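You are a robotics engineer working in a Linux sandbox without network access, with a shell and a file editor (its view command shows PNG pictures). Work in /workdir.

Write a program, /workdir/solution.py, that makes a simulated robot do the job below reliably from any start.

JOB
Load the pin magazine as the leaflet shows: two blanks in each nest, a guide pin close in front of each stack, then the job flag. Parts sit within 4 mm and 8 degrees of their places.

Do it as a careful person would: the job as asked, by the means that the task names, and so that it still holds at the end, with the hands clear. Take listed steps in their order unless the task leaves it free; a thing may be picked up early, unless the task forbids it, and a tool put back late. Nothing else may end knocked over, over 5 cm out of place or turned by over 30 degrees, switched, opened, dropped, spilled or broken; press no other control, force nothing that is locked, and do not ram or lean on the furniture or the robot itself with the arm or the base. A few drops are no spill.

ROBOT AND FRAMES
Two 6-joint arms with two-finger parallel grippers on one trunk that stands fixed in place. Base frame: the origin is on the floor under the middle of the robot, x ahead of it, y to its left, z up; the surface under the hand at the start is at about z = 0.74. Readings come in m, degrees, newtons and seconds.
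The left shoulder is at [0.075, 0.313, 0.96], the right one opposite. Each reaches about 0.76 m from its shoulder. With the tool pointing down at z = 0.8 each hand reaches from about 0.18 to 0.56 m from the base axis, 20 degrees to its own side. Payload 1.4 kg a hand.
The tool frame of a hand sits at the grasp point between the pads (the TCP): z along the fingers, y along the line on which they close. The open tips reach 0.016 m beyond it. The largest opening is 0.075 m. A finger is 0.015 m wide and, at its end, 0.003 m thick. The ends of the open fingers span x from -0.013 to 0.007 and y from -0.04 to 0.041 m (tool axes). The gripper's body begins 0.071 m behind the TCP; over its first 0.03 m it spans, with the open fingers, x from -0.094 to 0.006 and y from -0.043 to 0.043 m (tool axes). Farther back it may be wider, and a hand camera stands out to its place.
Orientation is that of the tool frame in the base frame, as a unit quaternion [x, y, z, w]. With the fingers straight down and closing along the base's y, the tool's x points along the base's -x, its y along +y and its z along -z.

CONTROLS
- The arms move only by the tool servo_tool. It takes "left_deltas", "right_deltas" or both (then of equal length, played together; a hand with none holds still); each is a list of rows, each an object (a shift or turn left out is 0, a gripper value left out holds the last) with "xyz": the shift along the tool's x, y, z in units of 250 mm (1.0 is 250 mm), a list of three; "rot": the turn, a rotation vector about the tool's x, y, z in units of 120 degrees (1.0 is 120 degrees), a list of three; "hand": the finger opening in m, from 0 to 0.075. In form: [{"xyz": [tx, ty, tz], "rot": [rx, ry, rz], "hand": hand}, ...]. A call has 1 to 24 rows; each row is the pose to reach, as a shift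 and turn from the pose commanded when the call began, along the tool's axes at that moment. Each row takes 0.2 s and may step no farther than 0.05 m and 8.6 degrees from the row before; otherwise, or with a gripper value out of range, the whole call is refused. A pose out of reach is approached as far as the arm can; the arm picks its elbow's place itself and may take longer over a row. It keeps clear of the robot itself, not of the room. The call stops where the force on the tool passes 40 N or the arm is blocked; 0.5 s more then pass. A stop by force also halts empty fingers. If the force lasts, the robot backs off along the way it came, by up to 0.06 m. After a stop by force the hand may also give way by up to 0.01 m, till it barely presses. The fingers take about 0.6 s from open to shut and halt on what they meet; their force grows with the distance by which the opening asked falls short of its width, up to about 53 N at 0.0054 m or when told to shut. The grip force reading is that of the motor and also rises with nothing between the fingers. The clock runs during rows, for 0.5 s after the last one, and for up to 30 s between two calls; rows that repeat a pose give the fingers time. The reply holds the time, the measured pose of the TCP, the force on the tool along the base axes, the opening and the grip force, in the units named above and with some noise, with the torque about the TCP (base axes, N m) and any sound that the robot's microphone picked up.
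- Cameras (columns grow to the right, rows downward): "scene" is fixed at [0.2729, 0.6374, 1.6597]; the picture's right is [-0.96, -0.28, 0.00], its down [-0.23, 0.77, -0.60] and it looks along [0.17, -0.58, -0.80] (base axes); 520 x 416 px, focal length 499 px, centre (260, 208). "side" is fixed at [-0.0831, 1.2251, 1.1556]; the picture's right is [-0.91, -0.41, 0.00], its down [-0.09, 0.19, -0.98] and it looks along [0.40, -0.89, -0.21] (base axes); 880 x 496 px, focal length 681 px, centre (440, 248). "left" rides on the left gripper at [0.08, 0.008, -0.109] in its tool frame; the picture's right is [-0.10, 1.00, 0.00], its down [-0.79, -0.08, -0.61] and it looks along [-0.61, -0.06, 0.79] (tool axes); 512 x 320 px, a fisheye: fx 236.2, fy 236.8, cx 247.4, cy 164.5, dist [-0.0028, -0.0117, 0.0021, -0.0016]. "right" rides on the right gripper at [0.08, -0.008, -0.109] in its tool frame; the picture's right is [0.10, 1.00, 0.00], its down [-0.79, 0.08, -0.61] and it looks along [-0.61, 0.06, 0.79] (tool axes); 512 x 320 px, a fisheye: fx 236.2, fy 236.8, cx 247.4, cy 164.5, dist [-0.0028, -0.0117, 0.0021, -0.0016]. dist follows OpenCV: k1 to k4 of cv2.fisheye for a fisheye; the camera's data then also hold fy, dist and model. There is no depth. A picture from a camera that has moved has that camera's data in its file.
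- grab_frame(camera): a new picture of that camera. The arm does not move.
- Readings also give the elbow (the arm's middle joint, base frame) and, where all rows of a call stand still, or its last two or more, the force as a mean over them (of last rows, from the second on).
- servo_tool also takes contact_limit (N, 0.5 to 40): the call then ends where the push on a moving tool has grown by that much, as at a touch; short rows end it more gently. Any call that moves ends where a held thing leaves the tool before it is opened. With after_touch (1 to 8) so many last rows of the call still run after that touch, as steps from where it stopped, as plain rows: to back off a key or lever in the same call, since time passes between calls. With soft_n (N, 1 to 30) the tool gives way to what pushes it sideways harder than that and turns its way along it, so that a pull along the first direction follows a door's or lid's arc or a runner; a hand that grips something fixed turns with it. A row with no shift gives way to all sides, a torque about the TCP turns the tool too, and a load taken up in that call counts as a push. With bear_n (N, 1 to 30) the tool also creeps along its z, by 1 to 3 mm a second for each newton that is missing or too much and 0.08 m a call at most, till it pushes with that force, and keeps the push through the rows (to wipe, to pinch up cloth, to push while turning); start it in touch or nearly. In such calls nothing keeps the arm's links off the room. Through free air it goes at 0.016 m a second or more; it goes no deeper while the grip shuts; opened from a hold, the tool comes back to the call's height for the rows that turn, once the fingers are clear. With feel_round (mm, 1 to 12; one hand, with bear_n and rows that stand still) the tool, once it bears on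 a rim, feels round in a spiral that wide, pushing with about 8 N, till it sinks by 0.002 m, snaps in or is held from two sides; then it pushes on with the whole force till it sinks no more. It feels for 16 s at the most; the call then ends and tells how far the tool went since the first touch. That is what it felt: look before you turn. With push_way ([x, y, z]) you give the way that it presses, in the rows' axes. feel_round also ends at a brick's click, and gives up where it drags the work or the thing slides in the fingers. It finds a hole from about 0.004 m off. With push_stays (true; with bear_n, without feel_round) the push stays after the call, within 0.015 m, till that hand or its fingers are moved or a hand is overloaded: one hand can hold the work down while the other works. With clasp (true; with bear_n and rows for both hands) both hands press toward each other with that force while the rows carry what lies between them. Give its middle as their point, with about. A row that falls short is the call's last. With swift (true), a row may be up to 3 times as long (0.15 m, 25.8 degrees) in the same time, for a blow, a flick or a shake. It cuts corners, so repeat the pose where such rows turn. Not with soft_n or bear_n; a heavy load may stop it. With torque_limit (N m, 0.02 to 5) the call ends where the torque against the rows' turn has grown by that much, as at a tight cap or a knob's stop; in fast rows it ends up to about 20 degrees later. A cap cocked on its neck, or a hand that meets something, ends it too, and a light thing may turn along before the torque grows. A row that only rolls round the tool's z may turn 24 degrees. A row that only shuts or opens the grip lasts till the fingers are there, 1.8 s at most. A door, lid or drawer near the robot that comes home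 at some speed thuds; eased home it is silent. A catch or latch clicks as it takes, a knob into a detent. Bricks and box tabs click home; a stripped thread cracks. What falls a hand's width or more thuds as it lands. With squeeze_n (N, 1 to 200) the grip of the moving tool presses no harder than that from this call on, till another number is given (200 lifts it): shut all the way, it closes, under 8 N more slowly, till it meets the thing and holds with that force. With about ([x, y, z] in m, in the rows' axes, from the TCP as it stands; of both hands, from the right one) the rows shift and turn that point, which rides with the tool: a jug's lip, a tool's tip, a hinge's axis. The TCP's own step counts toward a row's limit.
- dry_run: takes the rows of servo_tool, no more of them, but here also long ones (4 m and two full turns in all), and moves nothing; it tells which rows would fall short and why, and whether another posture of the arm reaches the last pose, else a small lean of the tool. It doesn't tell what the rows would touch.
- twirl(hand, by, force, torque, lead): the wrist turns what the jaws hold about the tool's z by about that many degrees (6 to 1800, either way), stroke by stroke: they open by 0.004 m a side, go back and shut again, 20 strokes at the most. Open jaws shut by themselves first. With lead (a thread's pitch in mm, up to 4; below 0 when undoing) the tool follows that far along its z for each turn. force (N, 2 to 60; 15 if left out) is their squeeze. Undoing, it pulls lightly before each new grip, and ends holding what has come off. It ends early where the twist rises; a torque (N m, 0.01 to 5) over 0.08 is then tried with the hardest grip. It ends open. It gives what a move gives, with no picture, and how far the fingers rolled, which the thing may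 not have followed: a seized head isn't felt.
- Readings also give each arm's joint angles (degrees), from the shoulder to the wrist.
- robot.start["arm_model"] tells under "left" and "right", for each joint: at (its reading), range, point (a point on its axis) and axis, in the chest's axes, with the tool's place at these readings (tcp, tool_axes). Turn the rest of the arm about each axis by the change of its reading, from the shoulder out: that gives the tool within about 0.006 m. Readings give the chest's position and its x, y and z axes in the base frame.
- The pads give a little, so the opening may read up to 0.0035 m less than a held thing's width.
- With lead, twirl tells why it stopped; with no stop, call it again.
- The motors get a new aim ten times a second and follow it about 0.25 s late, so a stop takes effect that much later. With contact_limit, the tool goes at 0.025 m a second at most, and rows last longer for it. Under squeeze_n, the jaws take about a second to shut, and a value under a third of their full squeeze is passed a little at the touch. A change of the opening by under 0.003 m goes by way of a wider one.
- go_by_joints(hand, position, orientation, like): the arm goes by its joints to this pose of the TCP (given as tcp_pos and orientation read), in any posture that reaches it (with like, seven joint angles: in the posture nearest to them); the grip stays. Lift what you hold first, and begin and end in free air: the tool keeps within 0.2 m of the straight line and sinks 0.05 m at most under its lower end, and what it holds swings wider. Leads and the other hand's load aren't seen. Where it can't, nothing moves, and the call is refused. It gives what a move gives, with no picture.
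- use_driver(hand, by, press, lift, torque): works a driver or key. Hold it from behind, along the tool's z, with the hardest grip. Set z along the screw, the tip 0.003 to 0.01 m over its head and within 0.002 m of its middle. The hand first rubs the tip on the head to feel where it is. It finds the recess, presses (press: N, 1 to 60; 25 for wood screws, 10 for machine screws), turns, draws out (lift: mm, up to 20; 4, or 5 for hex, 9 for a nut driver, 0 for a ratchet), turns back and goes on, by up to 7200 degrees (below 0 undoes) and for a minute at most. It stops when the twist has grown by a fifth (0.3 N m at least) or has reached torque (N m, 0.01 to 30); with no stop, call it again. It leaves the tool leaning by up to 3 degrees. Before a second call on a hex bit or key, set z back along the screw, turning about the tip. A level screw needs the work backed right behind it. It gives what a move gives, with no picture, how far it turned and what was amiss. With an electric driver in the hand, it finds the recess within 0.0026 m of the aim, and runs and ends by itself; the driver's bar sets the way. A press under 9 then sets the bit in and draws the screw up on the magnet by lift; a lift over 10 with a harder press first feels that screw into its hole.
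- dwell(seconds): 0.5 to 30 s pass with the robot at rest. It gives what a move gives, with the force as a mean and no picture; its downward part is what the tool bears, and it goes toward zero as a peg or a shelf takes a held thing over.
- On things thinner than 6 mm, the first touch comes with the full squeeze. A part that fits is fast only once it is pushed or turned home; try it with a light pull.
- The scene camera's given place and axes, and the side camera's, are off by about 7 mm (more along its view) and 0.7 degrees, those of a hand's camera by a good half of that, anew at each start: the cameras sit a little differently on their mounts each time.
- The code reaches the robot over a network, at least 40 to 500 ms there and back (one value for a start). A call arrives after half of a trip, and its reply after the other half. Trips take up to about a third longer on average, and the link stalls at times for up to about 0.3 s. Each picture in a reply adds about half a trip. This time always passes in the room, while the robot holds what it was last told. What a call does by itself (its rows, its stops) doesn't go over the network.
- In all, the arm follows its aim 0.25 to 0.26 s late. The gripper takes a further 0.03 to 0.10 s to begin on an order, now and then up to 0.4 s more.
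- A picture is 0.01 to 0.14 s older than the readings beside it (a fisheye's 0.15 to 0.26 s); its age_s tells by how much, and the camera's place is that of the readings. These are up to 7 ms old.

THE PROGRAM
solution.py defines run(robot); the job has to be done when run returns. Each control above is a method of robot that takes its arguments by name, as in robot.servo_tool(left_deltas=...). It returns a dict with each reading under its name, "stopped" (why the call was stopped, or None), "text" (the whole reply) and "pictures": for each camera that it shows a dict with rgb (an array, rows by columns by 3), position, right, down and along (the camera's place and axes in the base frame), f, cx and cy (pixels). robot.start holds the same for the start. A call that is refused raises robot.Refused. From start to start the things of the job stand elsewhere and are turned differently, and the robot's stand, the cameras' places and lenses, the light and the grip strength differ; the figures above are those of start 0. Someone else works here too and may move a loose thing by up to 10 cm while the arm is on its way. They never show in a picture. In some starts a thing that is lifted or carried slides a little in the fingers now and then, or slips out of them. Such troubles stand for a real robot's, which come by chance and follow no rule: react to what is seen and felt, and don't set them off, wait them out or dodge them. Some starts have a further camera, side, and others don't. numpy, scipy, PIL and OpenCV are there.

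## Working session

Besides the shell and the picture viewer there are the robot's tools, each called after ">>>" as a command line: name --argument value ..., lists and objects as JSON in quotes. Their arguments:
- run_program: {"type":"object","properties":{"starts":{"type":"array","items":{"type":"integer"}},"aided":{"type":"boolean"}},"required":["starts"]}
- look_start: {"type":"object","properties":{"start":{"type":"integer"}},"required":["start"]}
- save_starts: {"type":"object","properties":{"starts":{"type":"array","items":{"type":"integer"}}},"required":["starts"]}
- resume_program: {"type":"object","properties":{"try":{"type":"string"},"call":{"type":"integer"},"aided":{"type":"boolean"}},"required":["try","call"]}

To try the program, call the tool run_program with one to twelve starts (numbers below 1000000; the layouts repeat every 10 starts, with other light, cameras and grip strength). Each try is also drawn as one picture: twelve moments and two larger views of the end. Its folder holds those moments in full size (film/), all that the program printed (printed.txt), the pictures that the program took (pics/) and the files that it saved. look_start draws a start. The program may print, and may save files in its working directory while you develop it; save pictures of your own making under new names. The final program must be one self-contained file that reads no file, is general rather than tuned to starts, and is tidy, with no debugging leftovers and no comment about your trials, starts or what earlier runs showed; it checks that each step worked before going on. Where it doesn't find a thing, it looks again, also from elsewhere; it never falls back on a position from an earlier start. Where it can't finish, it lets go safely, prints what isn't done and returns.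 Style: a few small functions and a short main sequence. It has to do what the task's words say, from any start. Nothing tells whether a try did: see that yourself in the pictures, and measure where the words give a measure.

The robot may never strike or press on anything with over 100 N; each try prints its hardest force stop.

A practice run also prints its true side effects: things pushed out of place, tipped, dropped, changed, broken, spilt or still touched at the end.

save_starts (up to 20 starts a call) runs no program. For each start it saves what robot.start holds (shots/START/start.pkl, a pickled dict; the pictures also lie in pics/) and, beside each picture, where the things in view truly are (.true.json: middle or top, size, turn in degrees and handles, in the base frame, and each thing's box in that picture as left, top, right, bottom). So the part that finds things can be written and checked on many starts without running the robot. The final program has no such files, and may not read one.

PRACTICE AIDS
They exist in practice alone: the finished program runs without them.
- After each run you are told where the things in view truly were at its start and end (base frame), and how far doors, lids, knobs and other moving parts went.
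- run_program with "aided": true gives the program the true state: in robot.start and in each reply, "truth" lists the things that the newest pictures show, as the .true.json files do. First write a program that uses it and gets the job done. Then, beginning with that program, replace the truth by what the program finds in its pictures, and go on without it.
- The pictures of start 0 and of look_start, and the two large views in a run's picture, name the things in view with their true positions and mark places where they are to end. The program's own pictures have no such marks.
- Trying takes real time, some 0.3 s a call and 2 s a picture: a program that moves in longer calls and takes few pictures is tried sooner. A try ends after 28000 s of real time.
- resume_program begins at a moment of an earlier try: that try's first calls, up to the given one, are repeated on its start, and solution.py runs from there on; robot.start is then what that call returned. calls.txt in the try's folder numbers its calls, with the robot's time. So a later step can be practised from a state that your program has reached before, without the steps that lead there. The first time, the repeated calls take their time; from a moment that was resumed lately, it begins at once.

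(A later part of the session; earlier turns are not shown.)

View /workdir/v/m0.png

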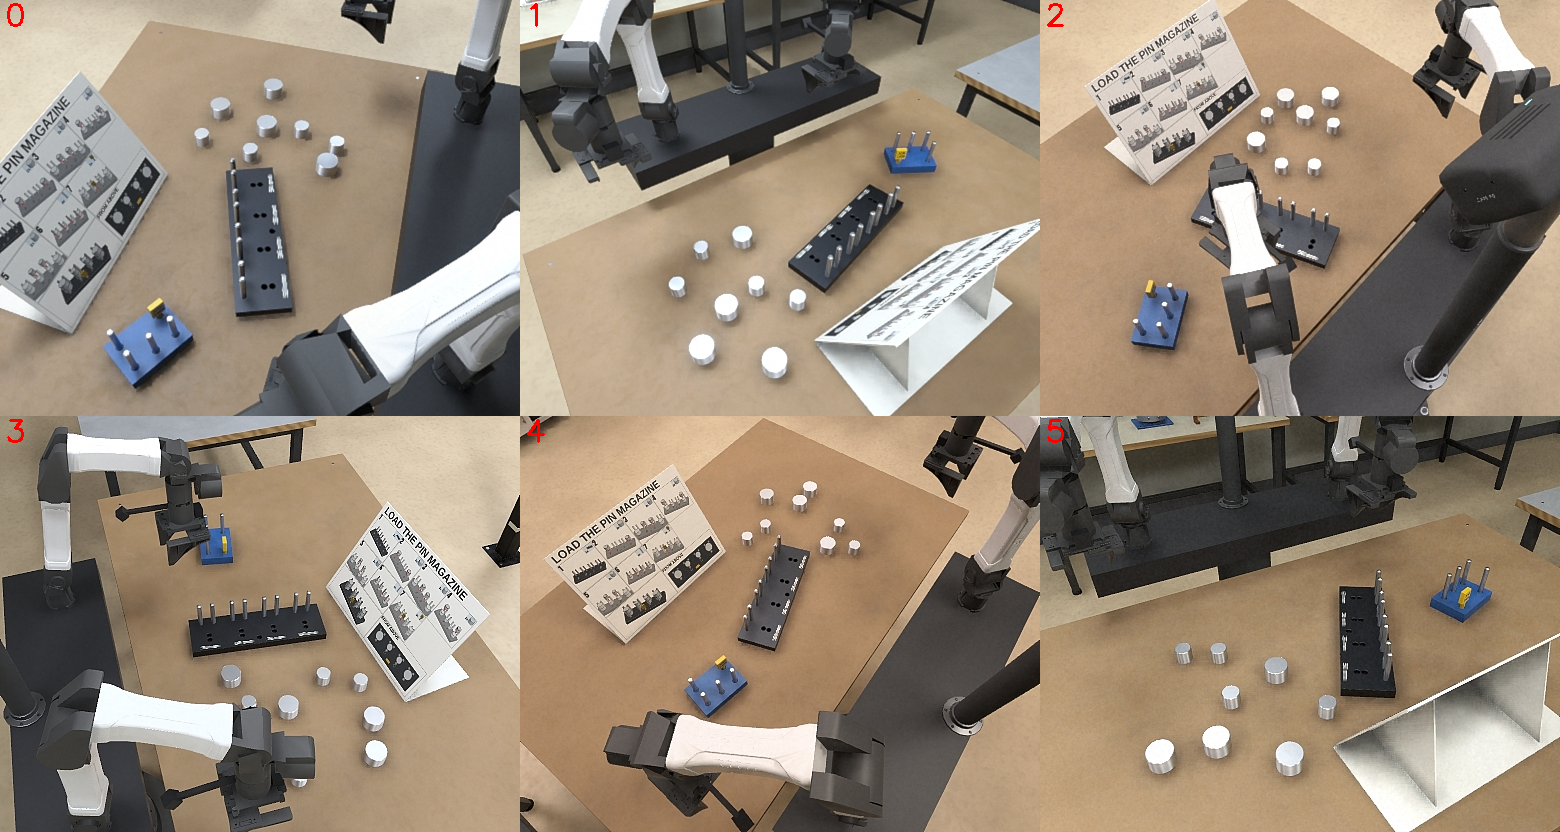

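View /workdir/v/m6.png

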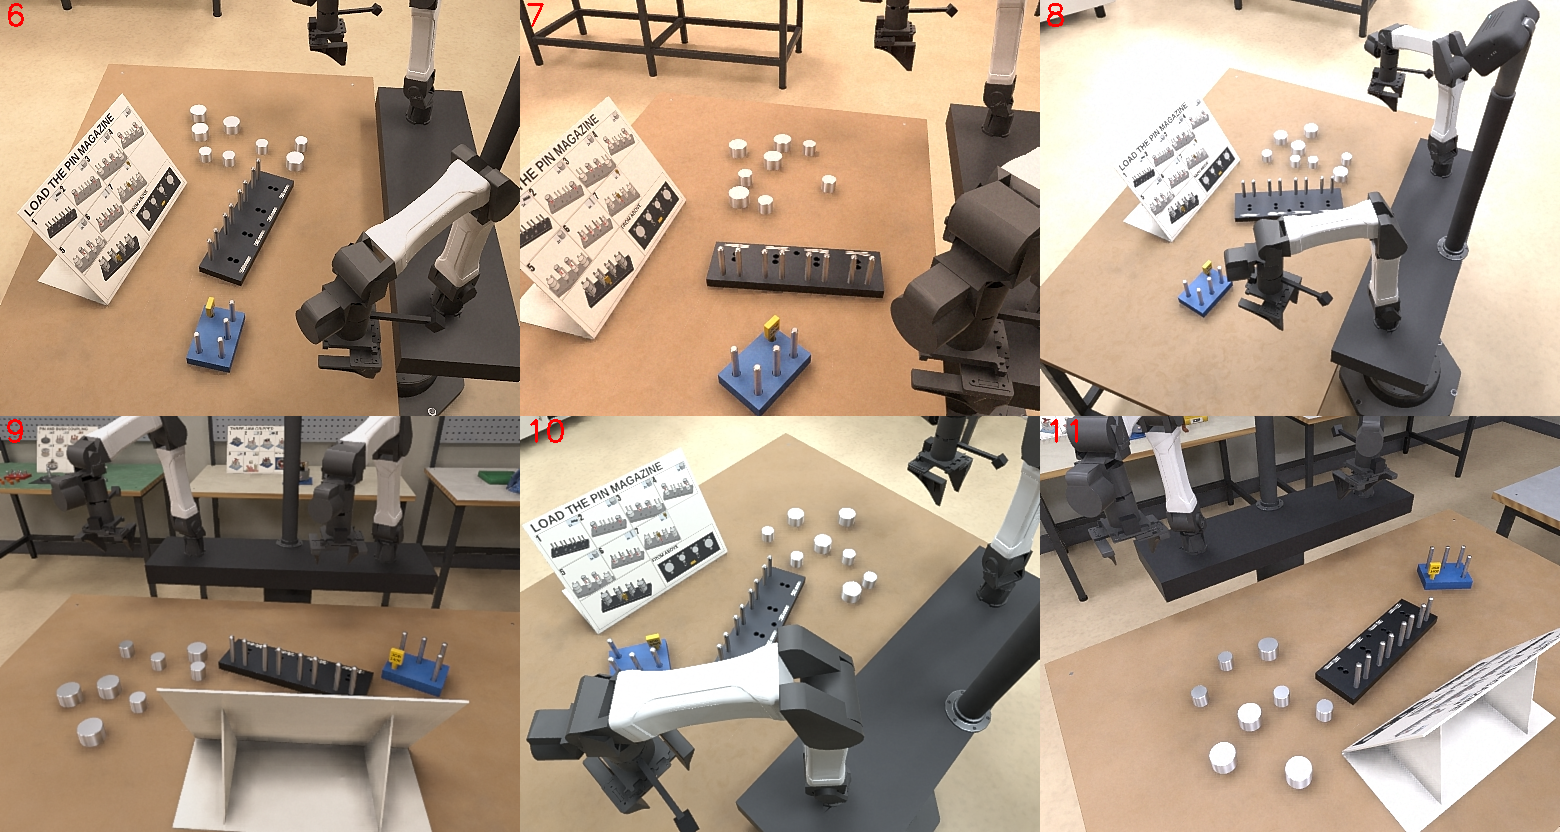

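View /workdir/v/m12.png

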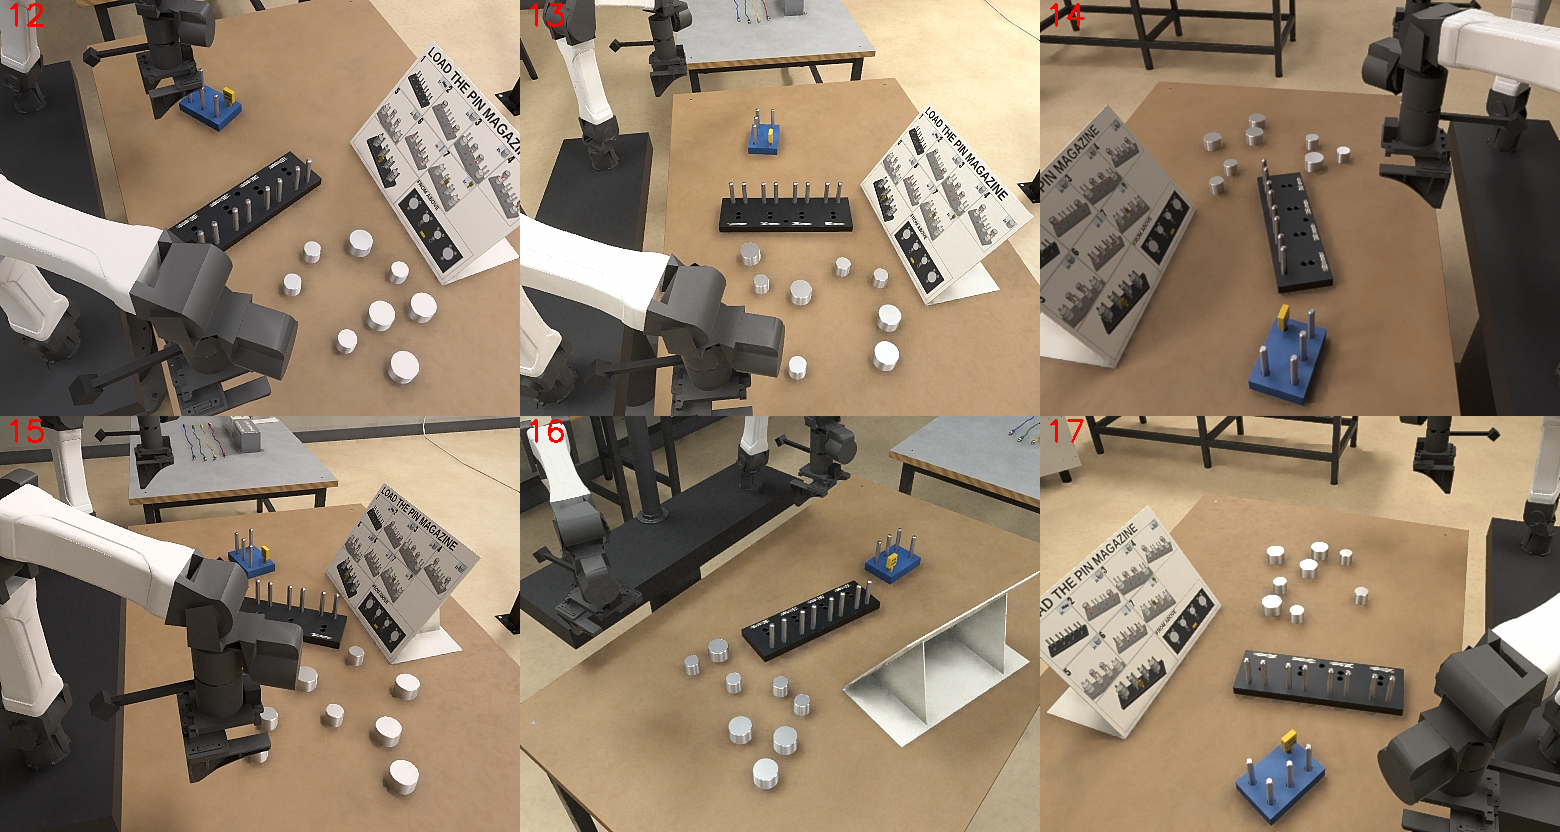

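```bash
cd /workdir; cat > mont2.py <<'E'
import pickle,json,numpy as np,cv2
ims=[]
for s in [1,3,5,8,10,19]:
    d=pickle.load(open(f'shots/{s}/start.pkl','rb'))
    im=d['pictures']['side']['rgb'].copy()
    cv2.putText(im,str(s),(5,25),0,1,(255,0,0),2)
    ims.append(im)
cv2.imwrite('v/s.png',np.vstack([np.hstack(ims[i:i+2]) for i in (0,2,4)])[:,:,::-1])
E
python3 mont2.py
```

```text
(no output)
```

View /workdir/v/s.png

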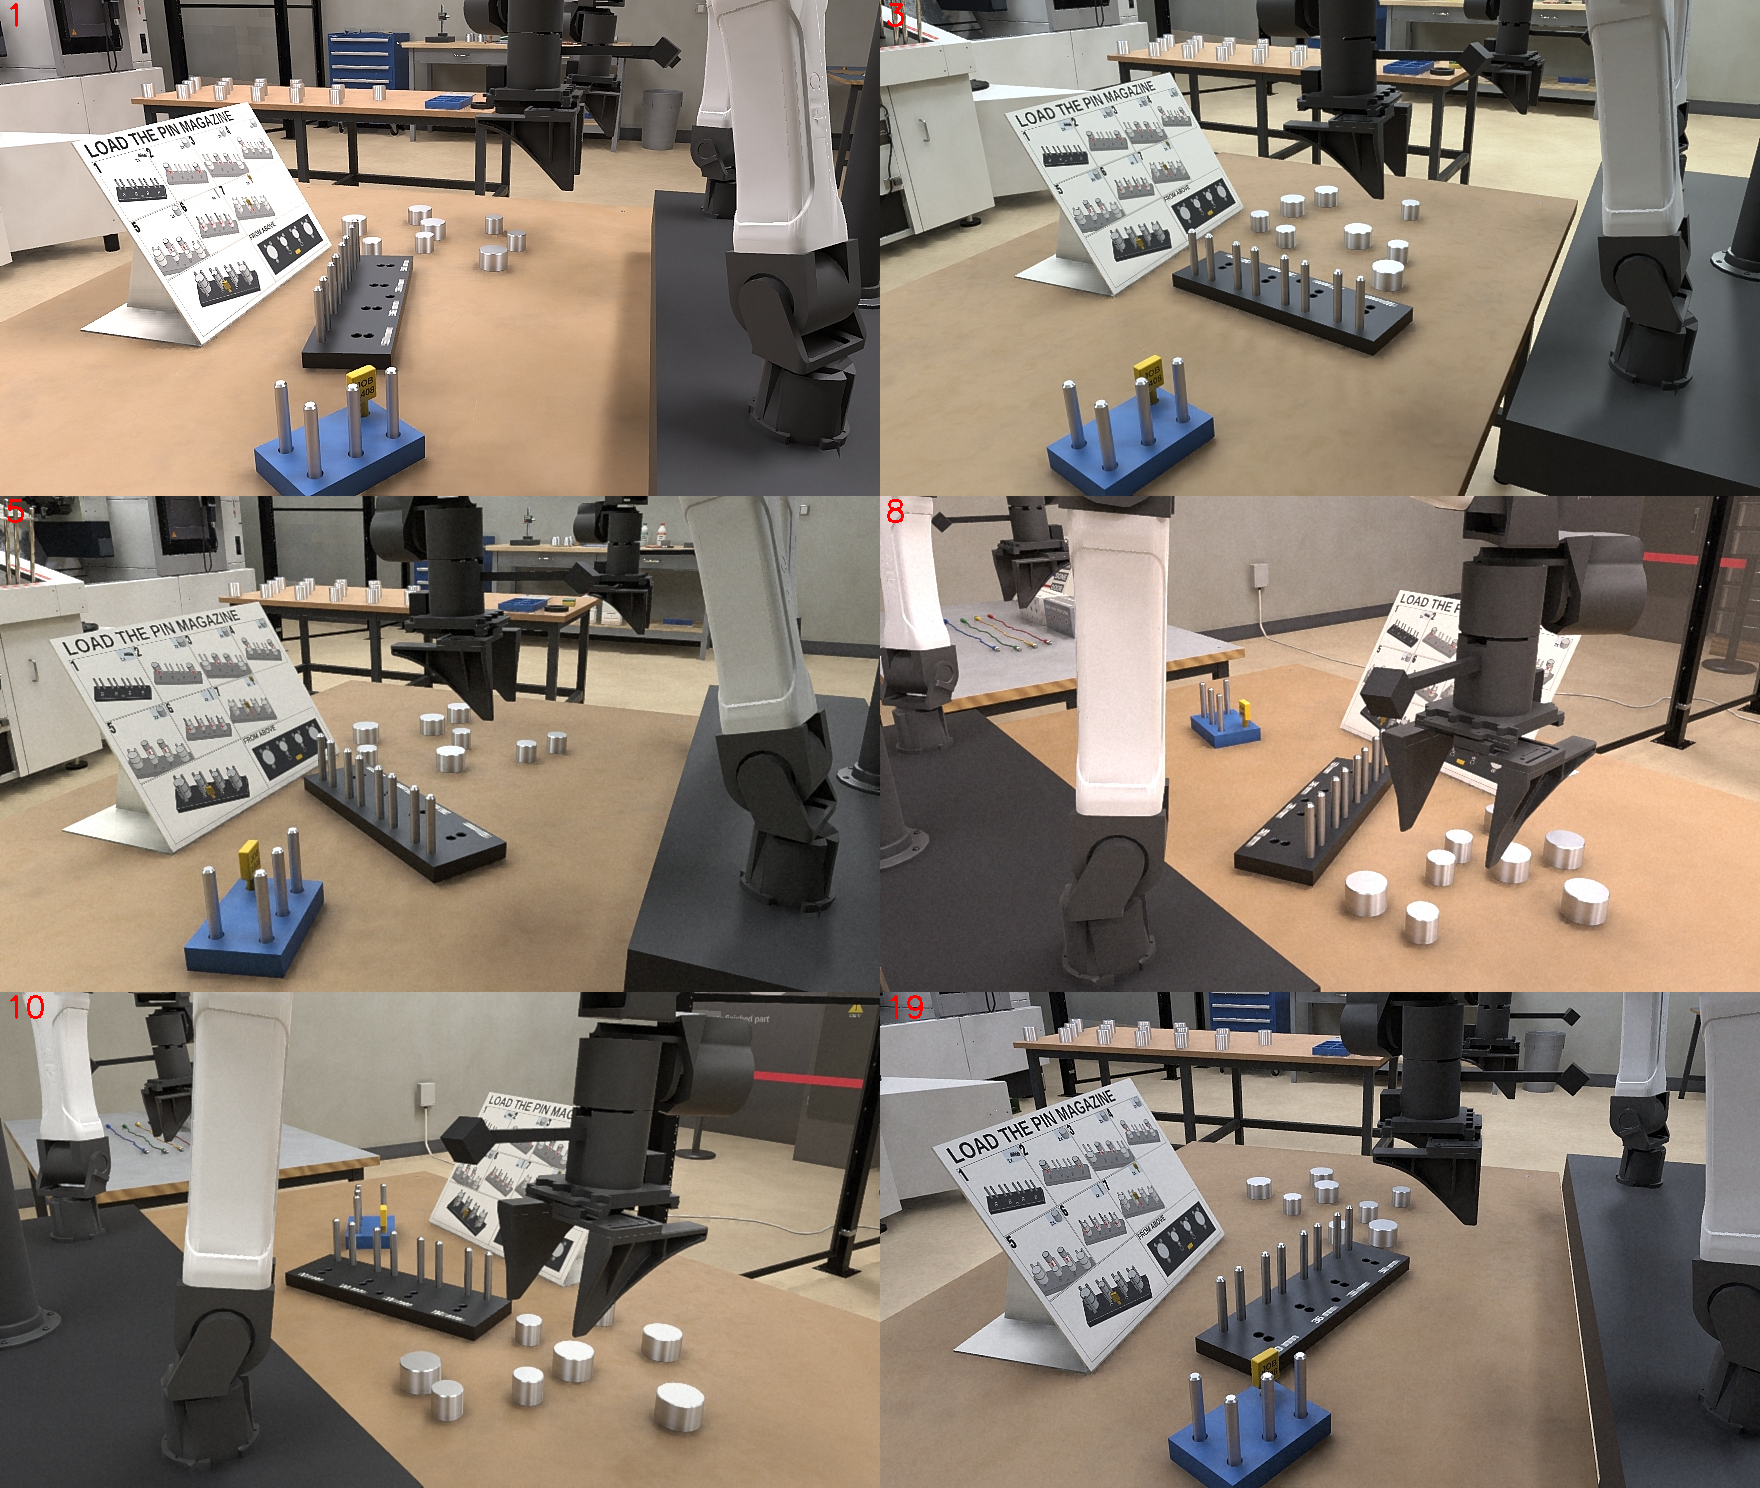

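```bash
cd /workdir; cat > lib0.py <<'E'
import numpy as np, pickle, cv2
from scipy.spatial.transform import Rotation as Rot
DOWN=np.diag([-1.,1,-1])
def Rz(a): return Rot.from_euler('z',a,degrees=True).as_matrix()
def Ry(a): return Rot.from_euler('y',a,degrees=True).as_matrix()
def tool(yaw,pitch=0): return Rz(yaw)@Ry(-pitch)@DOWN
LOG=[]
class Arm:
    def __init__(s,robot,side):
        s.r=robot; s.side=side; s.last=robot.start
        s.p=s.pos.copy(); s.R=s.rot.copy()
    @property
    def pos(s): return np.array(s.last[s.side+'_tcp_pos'])
    @property
    def rot(s): return Rot.from_quat(s.last[s.side+'_orientation']).as_matrix()
    def move(s,p=None,R=None,hand=None,step=0.04,hold=0,**kw):
        p=s.p if p is None else np.array(p,float); R=s.R if R is None else R
        while True:
            d=s.R.T@(p-s.p); w=Rot.from_matrix(s.R.T@R).as_rotvec(degrees=True)
            n=max(1,int(np.ceil(max(np.linalg.norm(d)/step,np.linalg.norm(w)/8))))
            m=min(n,24-hold)
            rows=[dict(xyz=list(d*k/n/.25),rot=list(w*k/n/120)) for k in list(range(1,m+1))+[m]*hold]
            if hand is not None:
                for r in rows: r['hand']=hand
            s.last=s.r.servo_tool(**{s.side+'_deltas':rows},**kw)
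            s.p=s.p+s.R@d*m/n; s.R=s.R@Rot.from_rotvec(w*m/n,degrees=True).as_matrix()
            e=Rot.from_matrix(s.rot@s.R.T).as_rotvec(degrees=True)
            print('mv',s.side,'t',s.last['time'],'cmd',s.p.round(4),'err',((s.pos-s.p)*1000).round(1),e.round(1),'F',s.last[s.side+'_ft_force'],'op',s.last[s.side+'_opening'],s.last['stopped'],list(s.last.get('pictures',{})))
            if m==n or s.last['stopped']: return s.last
    def look(s,tag='',cam=None):
        r=s.r.grab_frame(camera=cam or s.side); LOG.append((tag,r,s.last)); return r
def save(): pickle.dump(LOG,open('log.pkl','wb'))
E
cat lib0.py > solution.py; cat >> solution.py <<'E'
def run(robot):
    print([a for a in dir(robot) if not a.startswith('_')])
    L=Arm(robot,'left'); R=Arm(robot,'right')
    r=L.move([.45,.3,1.0],tool(0)); print(r['text']); print(r.keys())
    r=L.look('a'); print(r['text']); print(r.keys()); print(r.get('truth'))
    for y in (.25,.12,0.0):
        L.move([.62,y,1.06],tool(0,10)); L.look('leaf')
    for y in (0.0,.12,.25):
        L.move([.70,y,1.09],tool(0,25)); L.look('leaf')
    for y in (.25,.12,0.0):
        L.move([.70,y,0.95],tool(0,15)); L.look('leaf')
    L.move([.45,.08,1.0],tool(21)); L.look('mag')
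    for d in (-.12,0,.12):
        c=np.array([.453,.08,0])+Rz(21)@[0.03,d,0.90]
        L.move(c,tool(21)); L.look('mag')
    L.move([.576,.364,.93],tool(0)); L.look('rack')
    L.move([.3,.45,1.0],tool(0))
    save()
E
```

```text
(no output)
```

>>> run_program --starts '[0]' --aided true

```text
start 0: the program ran to its end; ended at 24 s after 31 calls; force stops 0; side effects: none; picture: runs/003_start0/film.png
truly, at the start (base frame, m): pin magazine middle [0.453, 0.08, 0.789], turned -69.0 degrees; large blank middle [0.347, -0.154, 0.756], turned -89.0 degrees; large blank middle [0.539, -0.378, 0.756], turned 132.0 degrees; small blank middle [0.431, -0.25, 0.756], turned -41.0 degrees; small blank middle [0.661, -0.157, 0.756], turned 79.0 degrees; small blank middle [0.532, -0.142, 0.756], turned 10.0 degrees; small blank middle [0.337, -0.222, 0.756], turned -26.0 degrees; large blank middle [0.651, -0.268, 0.756], turned -142.0 degrees; large blank middle [0.518, -0.238, 0.756], turned 46.0 degrees; guide pin middle [0.578, 0.416, 0.792], turned -121.0 degrees; guide pin middle [0.555, 0.377, 0.792], turned -121.0 degrees; guide pin middle [0.532, 0.338, 0.792], turned -121.0 degrees; guide pin middle [0.621, 0.39, 0.792], turned -121.0 degrees; job flag middle [0.574, 0.313, 0.781], turned -121.0 degrees; pin rack middle [0.576, 0.364, 0.753], turned -121.0 degrees
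truly, at the end (base frame, m): pin magazine middle [0.453, 0.08, 0.789], turned -69.0 degrees; large blank middle [0.347, -0.154, 0.756], turned -89.0 degrees; large blank middle [0.539, -0.378, 0.756], turned 132.0 degrees; small blank middle [0.431, -0.25, 0.756], turned -41.0 degrees; small blank middle [0.661, -0.157, 0.756], turned 79.0 degrees; small blank middle [0.532, -0.142, 0.756], turned 10.0 degrees; small blank middle [0.337, -0.222, 0.756], turned -26.0 degrees; large blank middle [0.651, -0.268, 0.756], turned -142.0 degrees; large blank middle [0.518, -0.238, 0.756], turned 46.0 degrees; guide pin middle [0.578, 0.416, 0.792], turned -121.0 degrees; guide pin middle [0.555, 0.377, 0.792], turned -121.0 degrees; guide pin middle [0.532, 0.338, 0.792], turned -121.0 degrees; guide pin middle [0.621, 0.39, 0.792], turned -121.0 degrees; job flag middle [0.574, 0.313, 0.781], turned -121.0 degrees
 [0.746, 0.838]}, {'name': 'guide pin', 'centre': [0.555, 0.377, 0.792], 'size': [0.012, 0.012, 0.092], 'yaw': -121.0, 'tilt': 0, 'foot_top_z': [0.746, 0.838]}, {'name': 'guide pin', 'centre': [0.532, 0.338, 0.792], 'size': [0.012, 0.012, 0.092], 'yaw': -121.0, 'tilt': 0, 'foot_top_z': [0.746, 0.838]}, {'name': 'guide pin', 'centre': [0.621, 0.39, 0.792], 'size': [0.012, 0.012, 0.092], 'yaw': -121.0, 'tilt': 0, 'foot_top_z': [0.746, 0.838]}, {'name': 'job flag', 'centre': [0.574, 0.313, 0.781], 'size': [0.03, 0.012, 0.07], 'yaw': -121.0, 'tilt': 0, 'foot_top_z': [0.746, 0.816]}, {'name': 'pin rack', 'centre': [0.576, 0.364, 0.753], 'size': [0.134, 0.094, 0.026], 'yaw': -121.0, 'tilt': 0, 'foot_top_z': [0.74, 0.766]}]
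mv left t 2.8 cmd [0.62 0.25 1.06] err [-203.7   81.1  -58.4] [0.3 9.  0. ] F [-2.9, -0.1, -2.0] op 0.0751 None []
mv left t 4.3 cmd [0.62 0.12 1.06] err [-204.9  100.8  -60. ] [-0.2  9.  -0.2] F [-3.4, 1.8, -1.8] op 0.0751 None []
mv left t 5.3 cmd [ 0.62 -0.    1.06] err [-207.5  183.3  -61.6] [-0.4  8.5 -0.3] F [-3.4, 0.8, -2.8] op 0.0751 None []
mv left t 6.7 cmd [0.7  0.   1.09] err [-207.   182.1  -73.9] [-0.5  8.9  0. ] F [4.0, -2.4, 2.1] op 0.0751 None []
mv left t 8.2 cmd [0.7  0.12 1.09] err [-200.9  183.9  -81. ] [0.3 9.5 0.5] F [0.7, 0.0, 0.0] op 0.0751 None []
mv left t 9.6 cmd [0.7  0.25 1.09] err [-202.   181.3  -73.2] [0.4 8.4 0.3] F [-7.0, -3.2, -3.7] op 0.0751 None []
mv left t 11.1 cmd [0.7  0.25 0.95] err [-220.   180.8  -66.1] [-0.3  7.5  0.3] F [-1.7, -0.3, 0.9] op 0.0751 None []
mv left t 12.5 cmd [0.7  0.12 0.95] err [-222.8  182.3  -79.1] [-0.4  9.5 -0.4] F [0.4, 0.2, 0.5] op 0.0751 None []
mv left t 13.7 cmd [ 0.7  -0.    0.95] err [-222.8  180.6  -69.3] [-0.6  8.1 -0.4] F [-3.8, 1.7, -0.8] op 0.0751 None []
mv left t 15.8 cmd [0.45 0.08 1.  ] err [-210.2  182.9  -37.9] [ 0.5  8.4 -0.5] F [3.4, -0.7, 1.4] op 0.0751 None []
mv left t 17.4 cmd [ 0.524  -0.0213  0.9   ] err [-229.4  184.8  -44.4] [0.6 8.6 0. ] F [-3.0, 2.7, 0.5] op 0.0751 None []
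mv left t 18.9 cmd [0.481  0.0908 0.9   ] err [-225.6  178.5  -42. ] [-0.1  9.1  0.4] F [3.3, -1.2, -0.6] op 0.0751 None []
mv left t 20.1 cmd [0.438  0.2028 0.9   ] err [-224.8  177.9  -36.2] [-0.2  8.6  0.4] F [1.0, -0.5, -1.3] op 0.0751 None []
mv left t 21.9 cmd [0.576 0.364 0.93 ] err [-223.3  178.4  -53.6] [0. 8. 0.] F [-5.1, -4.5, -0.1] op 0.0751 None []
mv left t 24.2 cmd [0.3  0.45 1.  ] err [-209.5  180.8  -21.9] [-1.   8.5  0.1] F [-1.1, -2.3, -3.9] op 0.0751 None []
```

```bash
cd /workdir/runs/003_start0; ls . pics film; cut -c1-600 printed.txt | head -70; head -20 calls.txt | cut -c1-400
```

```text
.:
calls.txt
film
film.png
log.pkl
pics
printed.txt
solution.py

film:
00_0s.png
01_0s.png
02_5s.png
03_5s.png
04_11s.png
05_11s.png
06_17s.png
07_17s.png
08_24s.png
09_24s.png
10_24s.png
11_24s.png

pics:
000_left.json
000_left.png
000_right.json
000_right.png
000_scene.json
000_scene.png
000_side.json
000_side.png
002_left.json
002_left.png
004_left.json
004_left.png
006_left.json
006_left.png
009_left.json
009_left.png
011_left.json
011_left.png
013_left.json
013_left.png
015_left.json
015_left.png
018_left.json
018_left.png
020_left.json
020_left.png
022_left.json
022_left.png
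024_left.json
024_left.png
027_left.json
027_left.png
029_left.json
029_left.png
031_left.json
031_left.png
033_left.json
033_left.png
['Refused', 'start']
mv left t 2.0 cmd [0.45 0.3  1.  ] err [-37.   31.9   1. ] [ 0.3 -0.8 -0.3] F [-3.8, 1.2, -1.3] op 0.0751 None []
time: 2.0
left_tcp_pos: [0.413, 0.3319, 1.001]
left_orientation: [0.003, 1.0, 0.003, 0.007]
left_ft_force: [-3.8, 1.2, -1.3]
left_wrist_torque: [0.02, -0.01, 0.0]
left_opening: 0.0751
left_gripper_force: 0.0
left_joint angles: [-4.5, 29.0, 0.0, 63.0, 87.2, 90.2, -4.8]
left_elbow: [0.2081, 0.311, 1.1909]
left hand out of reach, approached as far as the arm can: row 7 (row 7: joint 4 at its end (1 is at the shoulder); short by 0.009 m and 0.0 degrees)
right_tcp_pos: [0.2855, -0.4255, 0.9635]
right_orientation: [0.001, 1.0, -0.006, -0.005]
right_ft_force: [-0.7, -0.3, 0.3]
right_wrist_torque: [-0.02, 0.01, 0.0]
right_opening: 0.0751
right_gripper_force: 0.0
right_joint angles: [-24.5, 5.8, 0.0, 102.3, 72.1, 90.8, -24.4]
right_elbow: [0.1031, -0.319, 1.2231]
left joints allow a turn about the tool's z of: [110.0, -120.0]
chest position: [0.0001, -0.0001, 0.9599]
chest axes: [[1.0, -0.0001, 0.0], [0.0001, 1.0, 0.0], [0.0, 0.0, 1.0]]
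dict_keys(['stopped', 'text', 'time', 'left_tcp_pos', 'left_orientation', 'left_ft_force', 'left_wrist_torque', 'left_opening', 'left_gripper_force', 'left_joint angles', 'left_elbow', 'left hand out of reach, approached as far as the arm can', 'right_tcp_pos', 'right_orientation', 'right_ft_force', 'right_wrist_torque', 'right_opening', 'right_gripper_force', 'right_joint angles', 'right_elbow', "left joints allow a turn about the tool's z of", 'chest position', 'chest axes', 'truth', 'pictures'])
taken
dict_keys(['stopped', 'text', 'taken', 'truth', 'pictures'])
[{'name': 'pin magazine', 'centre': [0.453, 0.08, 0.789], 'size': [0.356, 0.11, 0.098], 'yaw': -69.0, 'tilt': 0, 'foot_top_z': [0.74, 0.838]}, {'name': 'large blank', 'centre': [0.347, -0.154, 0.756], 'size': [0.05, 0.05, 0.032], 'yaw': -89.0, 'tilt': 0, 'foot_top_z': [0.74, 0.772]}, {'name': 'large blank', 'centre': [0.539, -0.378, 0.756], 'size': [0.05, 0.05, 0.032], 'yaw': 132.0, 'tilt': 0, 'foot_top_z': [0.74, 0.772]}, {'name': 'small blank', 'centre': [0.431, -0.25, 0.756], 'size': [0.036, 0.036, 0.032], 'yaw': -41.0, 'tilt': 0, 'foot_top_z': [0.74, 0.772]}, {'name': 'small blank', 'centr
mv left t 2.8 cmd [0.62 0.25 1.06] err [-203.7   81.1  -58.4] [0.3 9.  0. ] F [-2.9, -0.1, -2.0] op 0.0751 None []
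mv left t 4.3 cmd [0.62 0.12 1.06] err [-204.9  100.8  -60. ] [-0.2  9.  -0.2] F [-3.4, 1.8, -1.8] op 0.0751 None []
mv left t 5.3 cmd [ 0.62 -0.    1.06] err [-207.5  183.3  -61.6] [-0.4  8.5 -0.3] F [-3.4, 0.8, -2.8] op 0.0751 None []
mv left t 6.7 cmd [0.7  0.   1.09] err [-207.   182.1  -73.9] [-0.5  8.9  0. ] F [4.0, -2.4, 2.1] op 0.0751 None []
mv left t 8.2 cmd [0.7  0.12 1.09] err [-200.9  183.9  -81. ] [0.3 9.5 0.5] F [0.7, 0.0, 0.0] op 0.0751 None []
mv left t 9.6 cmd [0.7  0.25 1.09] err [-202.   181.3  -73.2] [0.4 8.4 0.3] F [-7.0, -3.2, -3.7] op 0.0751 None []
mv left t 11.1 cmd [0.7  0.25 0.95] err [-220.   180.8  -66.1] [-0.3  7.5  0.3] F [-1.7, -0.3, 0.9] op 0.0751 None []
mv left t 12.5 cmd [0.7  0.12 0.95] err [-222.8  182.3  -79.1] [-0.4  9.5 -0.4] F [0.4, 0.2, 0.5] op 0.0751 None []
mv left t 13.7 cmd [ 0.7  -0.    0.95] err [-222.8  180.6  -69.3] [-0.6  8.1 -0.4] F [-3.8, 1.7, -0.8] op 0.0751 None []
mv left t 15.8 cmd [0.45 0.08 1.  ] err [-210.2  182.9  -37.9] [ 0.5  8.4 -0.5] F [3.4, -0.7, 1.4] op 0.0751 None []
mv left t 17.4 cmd [ 0.524  -0.0213  0.9   ] err [-229.4  184.8  -44.4] [0.6 8.6 0. ] F [-3.0, 2.7, 0.5] op 0.0751 None []
mv left t 18.9 cmd [0.481  0.0908 0.9   ] err [-225.6  178.5  -42. ] [-0.1  9.1  0.4] F [3.3, -1.2, -0.6] op 0.0751 None []
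mv left t 20.1 cmd [0.438  0.2028 0.9   ] err [-224.8  177.9  -36.2] [-0.2  8.6  0.4] F [1.0, -0.5, -1.3] op 0.0751 None []
mv left t 21.9 cmd [0.576 0.364 0.93 ] err [-223.3  178.4  -53.6] [0. 8. 0.] F [-5.1, -4.5, -0.1] op 0.0751 None []
mv left t 24.2 cmd [0.3  0.45 1.  ] err [-209.5  180.8  -21.9] [-1.   8.5  0.1] F [-1.1, -2.3, -3.9] op 0.0751 None []
1 2.0 s servo_tool
2 2.0 s grab_frame
3 2.8 s servo_tool
4 2.9 s grab_frame
5 4.3 s servo_tool
6 4.3 s grab_frame
7 5.3 s servo_tool
8 5.4 s grab_frame
9 6.7 s servo_tool
10 6.7 s grab_frame
11 8.2 s servo_tool
12 8.2 s grab_frame
13 9.6 s servo_tool
14 9.7 s grab_frame
15 11.1 s servo_tool
16 11.1 s grab_frame
17 12.5 s servo_tool
18 12.6 s grab_frame
19 13.7 s servo_tool
20 13.8 s grab_frame
```

```bash
cd /workdir; cat > kin.py <<'E'
import numpy as np
from scipy.spatial.transform import Rotation as Rot
import cv2
def rod(w): return cv2.Rodrigues(np.asarray(w,float))[0]
def logr(R): return cv2.Rodrigues(R)[0].ravel()
class Kin:
    def __init__(s,start,side):
        m=start['arm_model'][side]; s.use=[0,1,3,4,5,6]
        C=np.array(start['chest axes']).T; c=np.array(start['chest position'])
        s.at=np.radians(m['at'])[s.use]; s.lim=np.radians(m['range'])[s.use]
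        s.pt=np.array(m['point'])[s.use]@C.T+c; ax=np.array(m['axis'])[s.use]@C.T
        s.ax=ax/np.linalg.norm(ax,axis=1)[:,None]
        s.p0=C@m['tcp']+c; s.R0=Rot.from_matrix(C@np.array(m['tool_axes']).T).as_matrix()
    def fk(s,q):
        R=np.eye(3); t=np.zeros(3); A=[];P=[]
        for a,p,d in zip(s.ax,s.pt,q-s.at):
            A.append(R@a); P.append(R@p+t)
            Q=rod(a*d); t=t+R@(p-Q@p); R=R@Q
        p=R@s.p0+t; A=np.array(A);P=np.array(P)
        return p,R@s.R0,np.vstack([np.cross(A,p-P).T,A.T]),P
    def ik(s,p,R,q=None,margin=0.02):
        q=s.at.copy() if q is None else q.copy()
        for i in range(40):
            pp,RR,J,_=s.fk(q); e=np.r_[p-pp,logr(R@RR.T)]
            if np.abs(e).max()<1e-5: break
            d=np.linalg.solve(J.T@J+1e-5*np.eye(6),J.T@e)
            d*=min(1,.4/np.abs(d).max())
            q=np.clip(q+d,s.lim[:,0]+margin,s.lim[:,1]-margin)
        return q,np.abs(e).max()<1e-3
E
cat > t1.py <<'E'
from kin import *; from lib0 import *
d=pickle.load(open('shots/0/start.pkl','rb'))
k=Kin(d,'left')
log=pickle.load(open('runs/003_start0/log.pkl','rb'))
for t,r,l in log:
    q=np.radians(l['left_joint angles'])[k.use]; p,R,J,_=k.fk(q)
    print(((p-l['left_tcp_pos'])*1000).round(1),np.degrees(logr(R@Rot.from_quat(l['left_orientation']).as_matrix().T)).round(2),l['left_joint angles'],l['left_tcp_pos'])
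for pitch in (-10,0,5,10,15,20,30,45,60):
    print('pitch',pitch)
    for z in (.755,.78,.81,.84,.87,.9,.93,.96,1.0,1.05):
        ok=[];q=None
        for r in np.arange(.15,.9,.01):
            q,o=k.ik(np.array([.06+r,.3,z]),tool(0,pitch),q)
            if o: ok.append(r)
        print('   z',z,(round(min(ok),2),round(max(ok),2),len(ok)) if ok else None)
import json
for s in range(10):
    th=json.load(open(f'shots/{s}/pics/000_scene.true.json'))['things']
    o=[]
    for t in th:
        c=np.array(t['centre'])
        if 'blank' in t['name']: o.append(round(float(np.hypot(c[0]-.06,c[1]+.3)),2))
        if 'maga' in t['name']:
            n=[c+Rz(t['yaw'])@[x,0,0] for x in (-.13,-.04,.04,.13)]
            print(s,t['yaw'],'nest R',[round(float(np.hypot(c[0]-.06,c[1]+.3)),2) for c in n],'L',[round(float(np.hypot(c[0]-.06,c[1]-.3)),2) for c in n], 'relyaw R',[round(t['yaw']+90-np.degrees(np.arctan2(c[1]+.3,c[0]-.06))) for c in n],'L',[round(t['yaw']+90-np.degrees(np.arctan2(c[1]-.3,c[0]-.06))) for c in n])
    print('     ',o)
E
python3 t1.py
```

```text
[ 0.2 -0.   0.3] [-0.08  0.02  0.03] [-4.5, 29.0, 0.0, 63.0, 87.2, 90.2, -4.8] [0.413, 0.3319, 1.001]
[ 0.2 -0.5  0.2] [-0.07  0.05 -0.12] [-4.3, 29.7, 0.0, 61.8, 87.5, 90.2, -4.4] [0.4163, 0.3311, 1.0016]
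[-0.   0.2  0.2] [0.04 0.05 0.01] [11.2, 31.1, 0.0, 60.0, 87.9, 90.0, 11.0] [0.4151, 0.2208, 1.0]
[ 0.2 -0.4  0.3] [-0.09 -0.02  0.01] [16.4, 32.3, 0.0, 58.4, 87.7, 89.9, 16.2] [0.4125, 0.1833, 0.9984]
[ 0.2 -0.5 -0.1] [-0.05 -0.01 -0.03] [15.2, 41.0, 0.0, 39.4, 83.9, 93.7, 14.8] [0.493, 0.1821, 1.0161]
[-0.2  0.1  0.1] [-0.01  0.02 -0.03] [-0.4, 36.8, 0.0, 48.2, 79.5, 90.4, 0.0] [0.4991, 0.3039, 1.009]
[ 0.1 -0.4 -0.2] [ 0.03 -0.06  0.06] [-16.7, 44.3, 0.0, 33.4, 86.2, 85.8, -15.8] [0.498, 0.4313, 1.0168]
[ 0.3 -0.  -0.4] [ 0.05 -0.1  -0.  ] [-16.6, 43.2, 0.0, 66.2, 63.4, 87.7, -16.1] [0.48, 0.4308, 0.8839]
[-0.   0.   0.1] [-0.08 -0.   -0.01] [-0.5, 40.1, 0.0, 74.5, 59.9, 89.4, -0.8] [0.4772, 0.3023, 0.8709]
[ 0.2  0.1 -0.1] [-0.   -0.07 -0.01] [14.9, 42.1, 0.0, 68.8, 62.2, 91.1, 14.5] [0.4772, 0.1806, 0.8807]
[ 0.  -0.2 -0. ] [ 0.01 -0.   -0.06] [5.5, -3.0, 0.0, 113.5, 77.9, 89.8, 25.9] [0.2398, 0.2629, 0.9621]
[ 0.3 -0.3  0. ] [-0.03 -0.02 -0.06] [22.2, 20.6, 0.0, 111.5, 56.1, 87.3, 43.0] [0.2946, 0.1635, 0.8556]
[ 0.1  0.  -0.1] [-0.03  0.04 -0.05] [3.1, 8.6, 0.0, 126.8, 53.7, 89.4, 24.4] [0.2554, 0.2693, 0.858]
[-0.2  0.  -0.2] [ 0.08  0.09 -0.04] [-24.0, 2.7, 0.0, 131.7, 53.6, 93.4, -2.4] [0.2132, 0.3807, 0.8638]
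[-0.2 -0.3 -0. ] [0.   0.04 0.02] [-34.0, 41.4, 0.0, 73.7, 71.6, 94.5, -33.7] [0.3527, 0.5424, 0.8764]
pitch -10
   z 0.755 (np.float64(0.15), np.float64(0.45), 31)
   z 0.78 (np.float64(0.15), np.float64(0.44), 30)
   z 0.81 (np.float64(0.15), np.float64(0.44), 30)
   z 0.84 (np.float64(0.15), np.float64(0.42), 28)
   z 0.87 (np.float64(0.15), np.float64(0.41), 27)
   z 0.9 (np.float64(0.15), np.float64(0.39), 25)
   z 0.93 (np.float64(0.15), np.float64(0.36), 22)
   z 0.96 (np.float64(0.15), np.float64(0.32), 18)
   z 1.0 None
   z 1.05 None
pitch 0
   z 0.755 (np.float64(0.15), np.float64(0.49), 35)
   z 0.78 (np.float64(0.15), np.float64(0.48), 34)
   z 0.81 (np.float64(0.15), np.float64(0.48), 34)
   z 0.84 (np.float64(0.15), np.float64(0.47), 33)
   z 0.87 (np.float64(0.15), np.float64(0.46), 32)
   z 0.9 (np.float64(0.15), np.float64(0.45), 31)
   z 0.93 (np.float64(0.15), np.float64(0.43), 29)
   z 0.96 (np.float64(0.15), np.float64(0.4), 26)
   z 1.0 (np.float64(0.15), np.float64(0.34), 20)
   z 1.05 None
pitch 5
   z 0.755 (np.float64(0.15), np.float64(0.51), 37)
   z 0.78 (np.float64(0.15), np.float64(0.51), 37)
   z 0.81 (np.float64(0.15), np.float64(0.5), 36)
   z 0.84 (np.float64(0.15), np.float64(0.49), 35)
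   z 0.87 (np.float64(0.15), np.float64(0.49), 35)
   z 0.9 (np.float64(0.15), np.float64(0.47), 33)
   z 0.93 (np.float64(0.15), np.float64(0.46), 32)
   z 0.96 (np.float64(0.15), np.float64(0.43), 29)
   z 1.0 (np.float64(0.15), np.float64(0.39), 25)
   z 1.05 None
pitch 10
   z 0.755 (np.float64(0.15), np.float64(0.53), 39)
   z 0.78 (np.float64(0.15), np.float64(0.53), 39)
   z 0.81 (np.float64(0.15), np.float64(0.52), 38)
   z 0.84 (np.float64(0.15), np.float64(0.52), 38)
   z 0.87 (np.float64(0.15), np.float64(0.51), 37)
   z 0.9 (np.float64(0.15), np.float64(0.5), 36)
   z 0.93 (np.float64(0.15), np.float64(0.48), 34)
   z 0.96 (np.float64(0.15), np.float64(0.46), 32)
   z 1.0 (np.float64(0.15), np.float64(0.43), 29)
   z 1.05 (np.float64(0.16), np.float64(0.35), 20)
pitch 15
   z 0.755 (np.float64(0.15), np.float64(0.55), 41)
   z 0.78 (np.float64(0.15), np.float64(0.55), 41)
   z 0.81 (np.float64(0.15), np.float64(0.54), 40)
   z 0.84 (np.float64(0.15), np.float64(0.54), 40)
   z 0.87 (np.float64(0.15), np.float64(0.53), 39)
   z 0.9 (np.float64(0.15), np.float64(0.52), 38)
   z 0.93 (np.float64(0.15), np.float64(0.51), 37)
   z 0.96 (np.float64(0.15), np.float64(0.49), 35)
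   z 1.0 (np.float64(0.15), np.float64(0.46), 32)
   z 1.05 (np.float64(0.15), np.float64(0.4), 26)
pitch 20
   z 0.755 (np.float64(0.15), np.float64(0.57), 43)
   z 0.78 (np.float64(0.15), np.float64(0.57), 43)
   z 0.81 (np.float64(0.15), np.float64(0.57), 43)
   z 0.84 (np.float64(0.15), np.float64(0.56), 42)
   z 0.87 (np.float64(0.15), np.float64(0.55), 41)
   z 0.9 (np.float64(0.15), np.float64(0.54), 40)
   z 0.93 (np.float64(0.15), np.float64(0.53), 39)
   z 0.96 (np.float64(0.15), np.float64(0.51), 37)
   z 1.0 (np.float64(0.15), np.float64(0.49), 35)
   z 1.05 (np.float64(0.15), np.float64(0.44), 30)
pitch 30
   z 0.755 (np.float64(0.19), np.float64(0.61), 43)
   z 0.78 (np.float64(0.18), np.float64(0.61), 44)
   z 0.81 (np.float64(0.15), np.float64(0.61), 47)
   z 0.84 (np.float64(0.15), np.float64(0.6), 46)
   z 0.87 (np.float64(0.15), np.float64(0.59), 45)
   z 0.9 (np.float64(0.15), np.float64(0.59), 45)
   z 0.93 (np.float64(0.15), np.float64(0.57), 43)
   z 0.96 (np.float64(0.15), np.float64(0.56), 42)
   z 1.0 (np.float64(0.15), np.float64(0.54), 40)
   z 1.05 (np.float64(0.15), np.float64(0.5), 36)
pitch 45
   z 0.755 (np.float64(0.25), np.float64(0.67), 43)
   z 0.78 (np.float64(0.25), np.float64(0.67), 43)
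   z 0.81 (np.float64(0.24), np.float64(0.67), 44)
   z 0.84 (np.float64(0.2), np.float64(0.66), 47)
   z 0.87 (np.float64(0.15), np.float64(0.66), 52)
   z 0.9 (np.float64(0.15), np.float64(0.65), 51)
   z 0.93 (np.float64(0.15), np.float64(0.64), 50)
   z 0.96 (np.float64(0.15), np.float64(0.63), 49)
   z 1.0 (np.float64(0.15), np.float64(0.61), 47)
   z 1.05 (np.float64(0.15), np.float64(0.58), 44)
pitch 60
   z 0.755 (np.float64(0.33), np.float64(0.72), 40)
   z 0.78 (np.float64(0.3), np.float64(0.72), 43)
   z 0.81 (np.float64(0.3), np.float64(0.72), 43)
   z 0.84 (np.float64(0.29), np.float64(0.72), 44)
   z 0.87 (np.float64(0.27), np.float64(0.71), 45)
   z 0.9 (np.float64(0.19), np.float64(0.71), 53)
   z 0.93 (np.float64(0.17), np.float64(0.7), 54)
   z 0.96 (np.float64(0.15), np.float64(0.69), 55)
   z 1.0 (np.float64(0.15), np.float64(0.68), 54)
   z 1.05 (np.float64(0.15), np.float64(0.65), 51)
0 -69.0 nest R [0.61, 0.56, 0.53, 0.51] L [0.36, 0.42, 0.48, 0.56] relyaw R [-34, -27, -19, -9] L [37, 47, 53, 59]
      [0.32, 0.49, 0.37, 0.62, 0.5, 0.29, 0.59, 0.46]
1 -76.0 nest R [0.61, 0.57, 0.56, 0.55] L [0.52, 0.58, 0.64, 0.71] relyaw R [-25, -17, -9, 0] L [39, 46, 51, 55]
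      [0.36, 0.6, 0.35, 0.58, 0.5, 0.44, 0.67, 0.52]
2 -160.0 nest R [0.59, 0.5, 0.42, 0.34] L [0.61, 0.56, 0.53, 0.5] relyaw R [-98, -99, -101, -104] L [-38, -31, -24, -14]
      [0.6, 0.59, 0.43, 0.64, 0.5, 0.49, 0.65, 0.57]
3 -8.0 nest R [0.57, 0.62, 0.67, 0.73] L [0.37, 0.46, 0.54, 0.63] relyaw R [29, 36, 42, 47] L [105, 102, 100, 99]
      [0.48, 0.61, 0.44, 0.69, 0.63, 0.43, 0.65, 0.5]
4 -72.0 nest R [0.56, 0.53, 0.52, 0.52] L [0.5, 0.57, 0.63, 0.71] relyaw R [-21, -12, -3, 7] L [48, 54, 58, 62]
      [0.45, 0.67, 0.38, 0.66, 0.68, 0.48, 0.74, 0.64]
5 -31.0 nest R [0.58, 0.6, 0.63, 0.67] L [0.39, 0.48, 0.56, 0.65] relyaw R [8, 16, 23, 30] L [81, 83, 84, 85]
      [0.51, 0.59, 0.39, 0.65, 0.51, 0.34, 0.7, 0.6]
6 -108.0 nest R [0.66, 0.58, 0.52, 0.45] L [0.5, 0.51, 0.52, 0.56] relyaw R [-62, -57, -53, -46] L [-1, 9, 18, 26]
      [0.35, 0.64, 0.43, 0.6, 0.53, 0.32, 0.62, 0.53]
7 7.0 nest R [0.56, 0.62, 0.68, 0.75] L [0.33, 0.41, 0.49, 0.57] relyaw R [40, 47, 51, 55] L [121, 114, 110, 107]
      [0.67, 0.56, 0.44, 0.62, 0.65, 0.48, 0.68, 0.57]
8 -153.0 nest R [0.63, 0.54, 0.46, 0.37] L [0.63, 0.58, 0.55, 0.53] relyaw R [-91, -92, -92, -93] L [-34, -27, -20, -10]
      [0.33, 0.52, 0.44, 0.6, 0.5, 0.33, 0.6, 0.51]
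9 -108.0 nest R [0.67, 0.59, 0.52, 0.45] L [0.5, 0.51, 0.52, 0.56] relyaw R [-62, -58, -53, -46] L [-2, 8, 17, 26]
      [0.41, 0.6, 0.44, 0.59, 0.48, 0.41, 0.68, 0.55]
```

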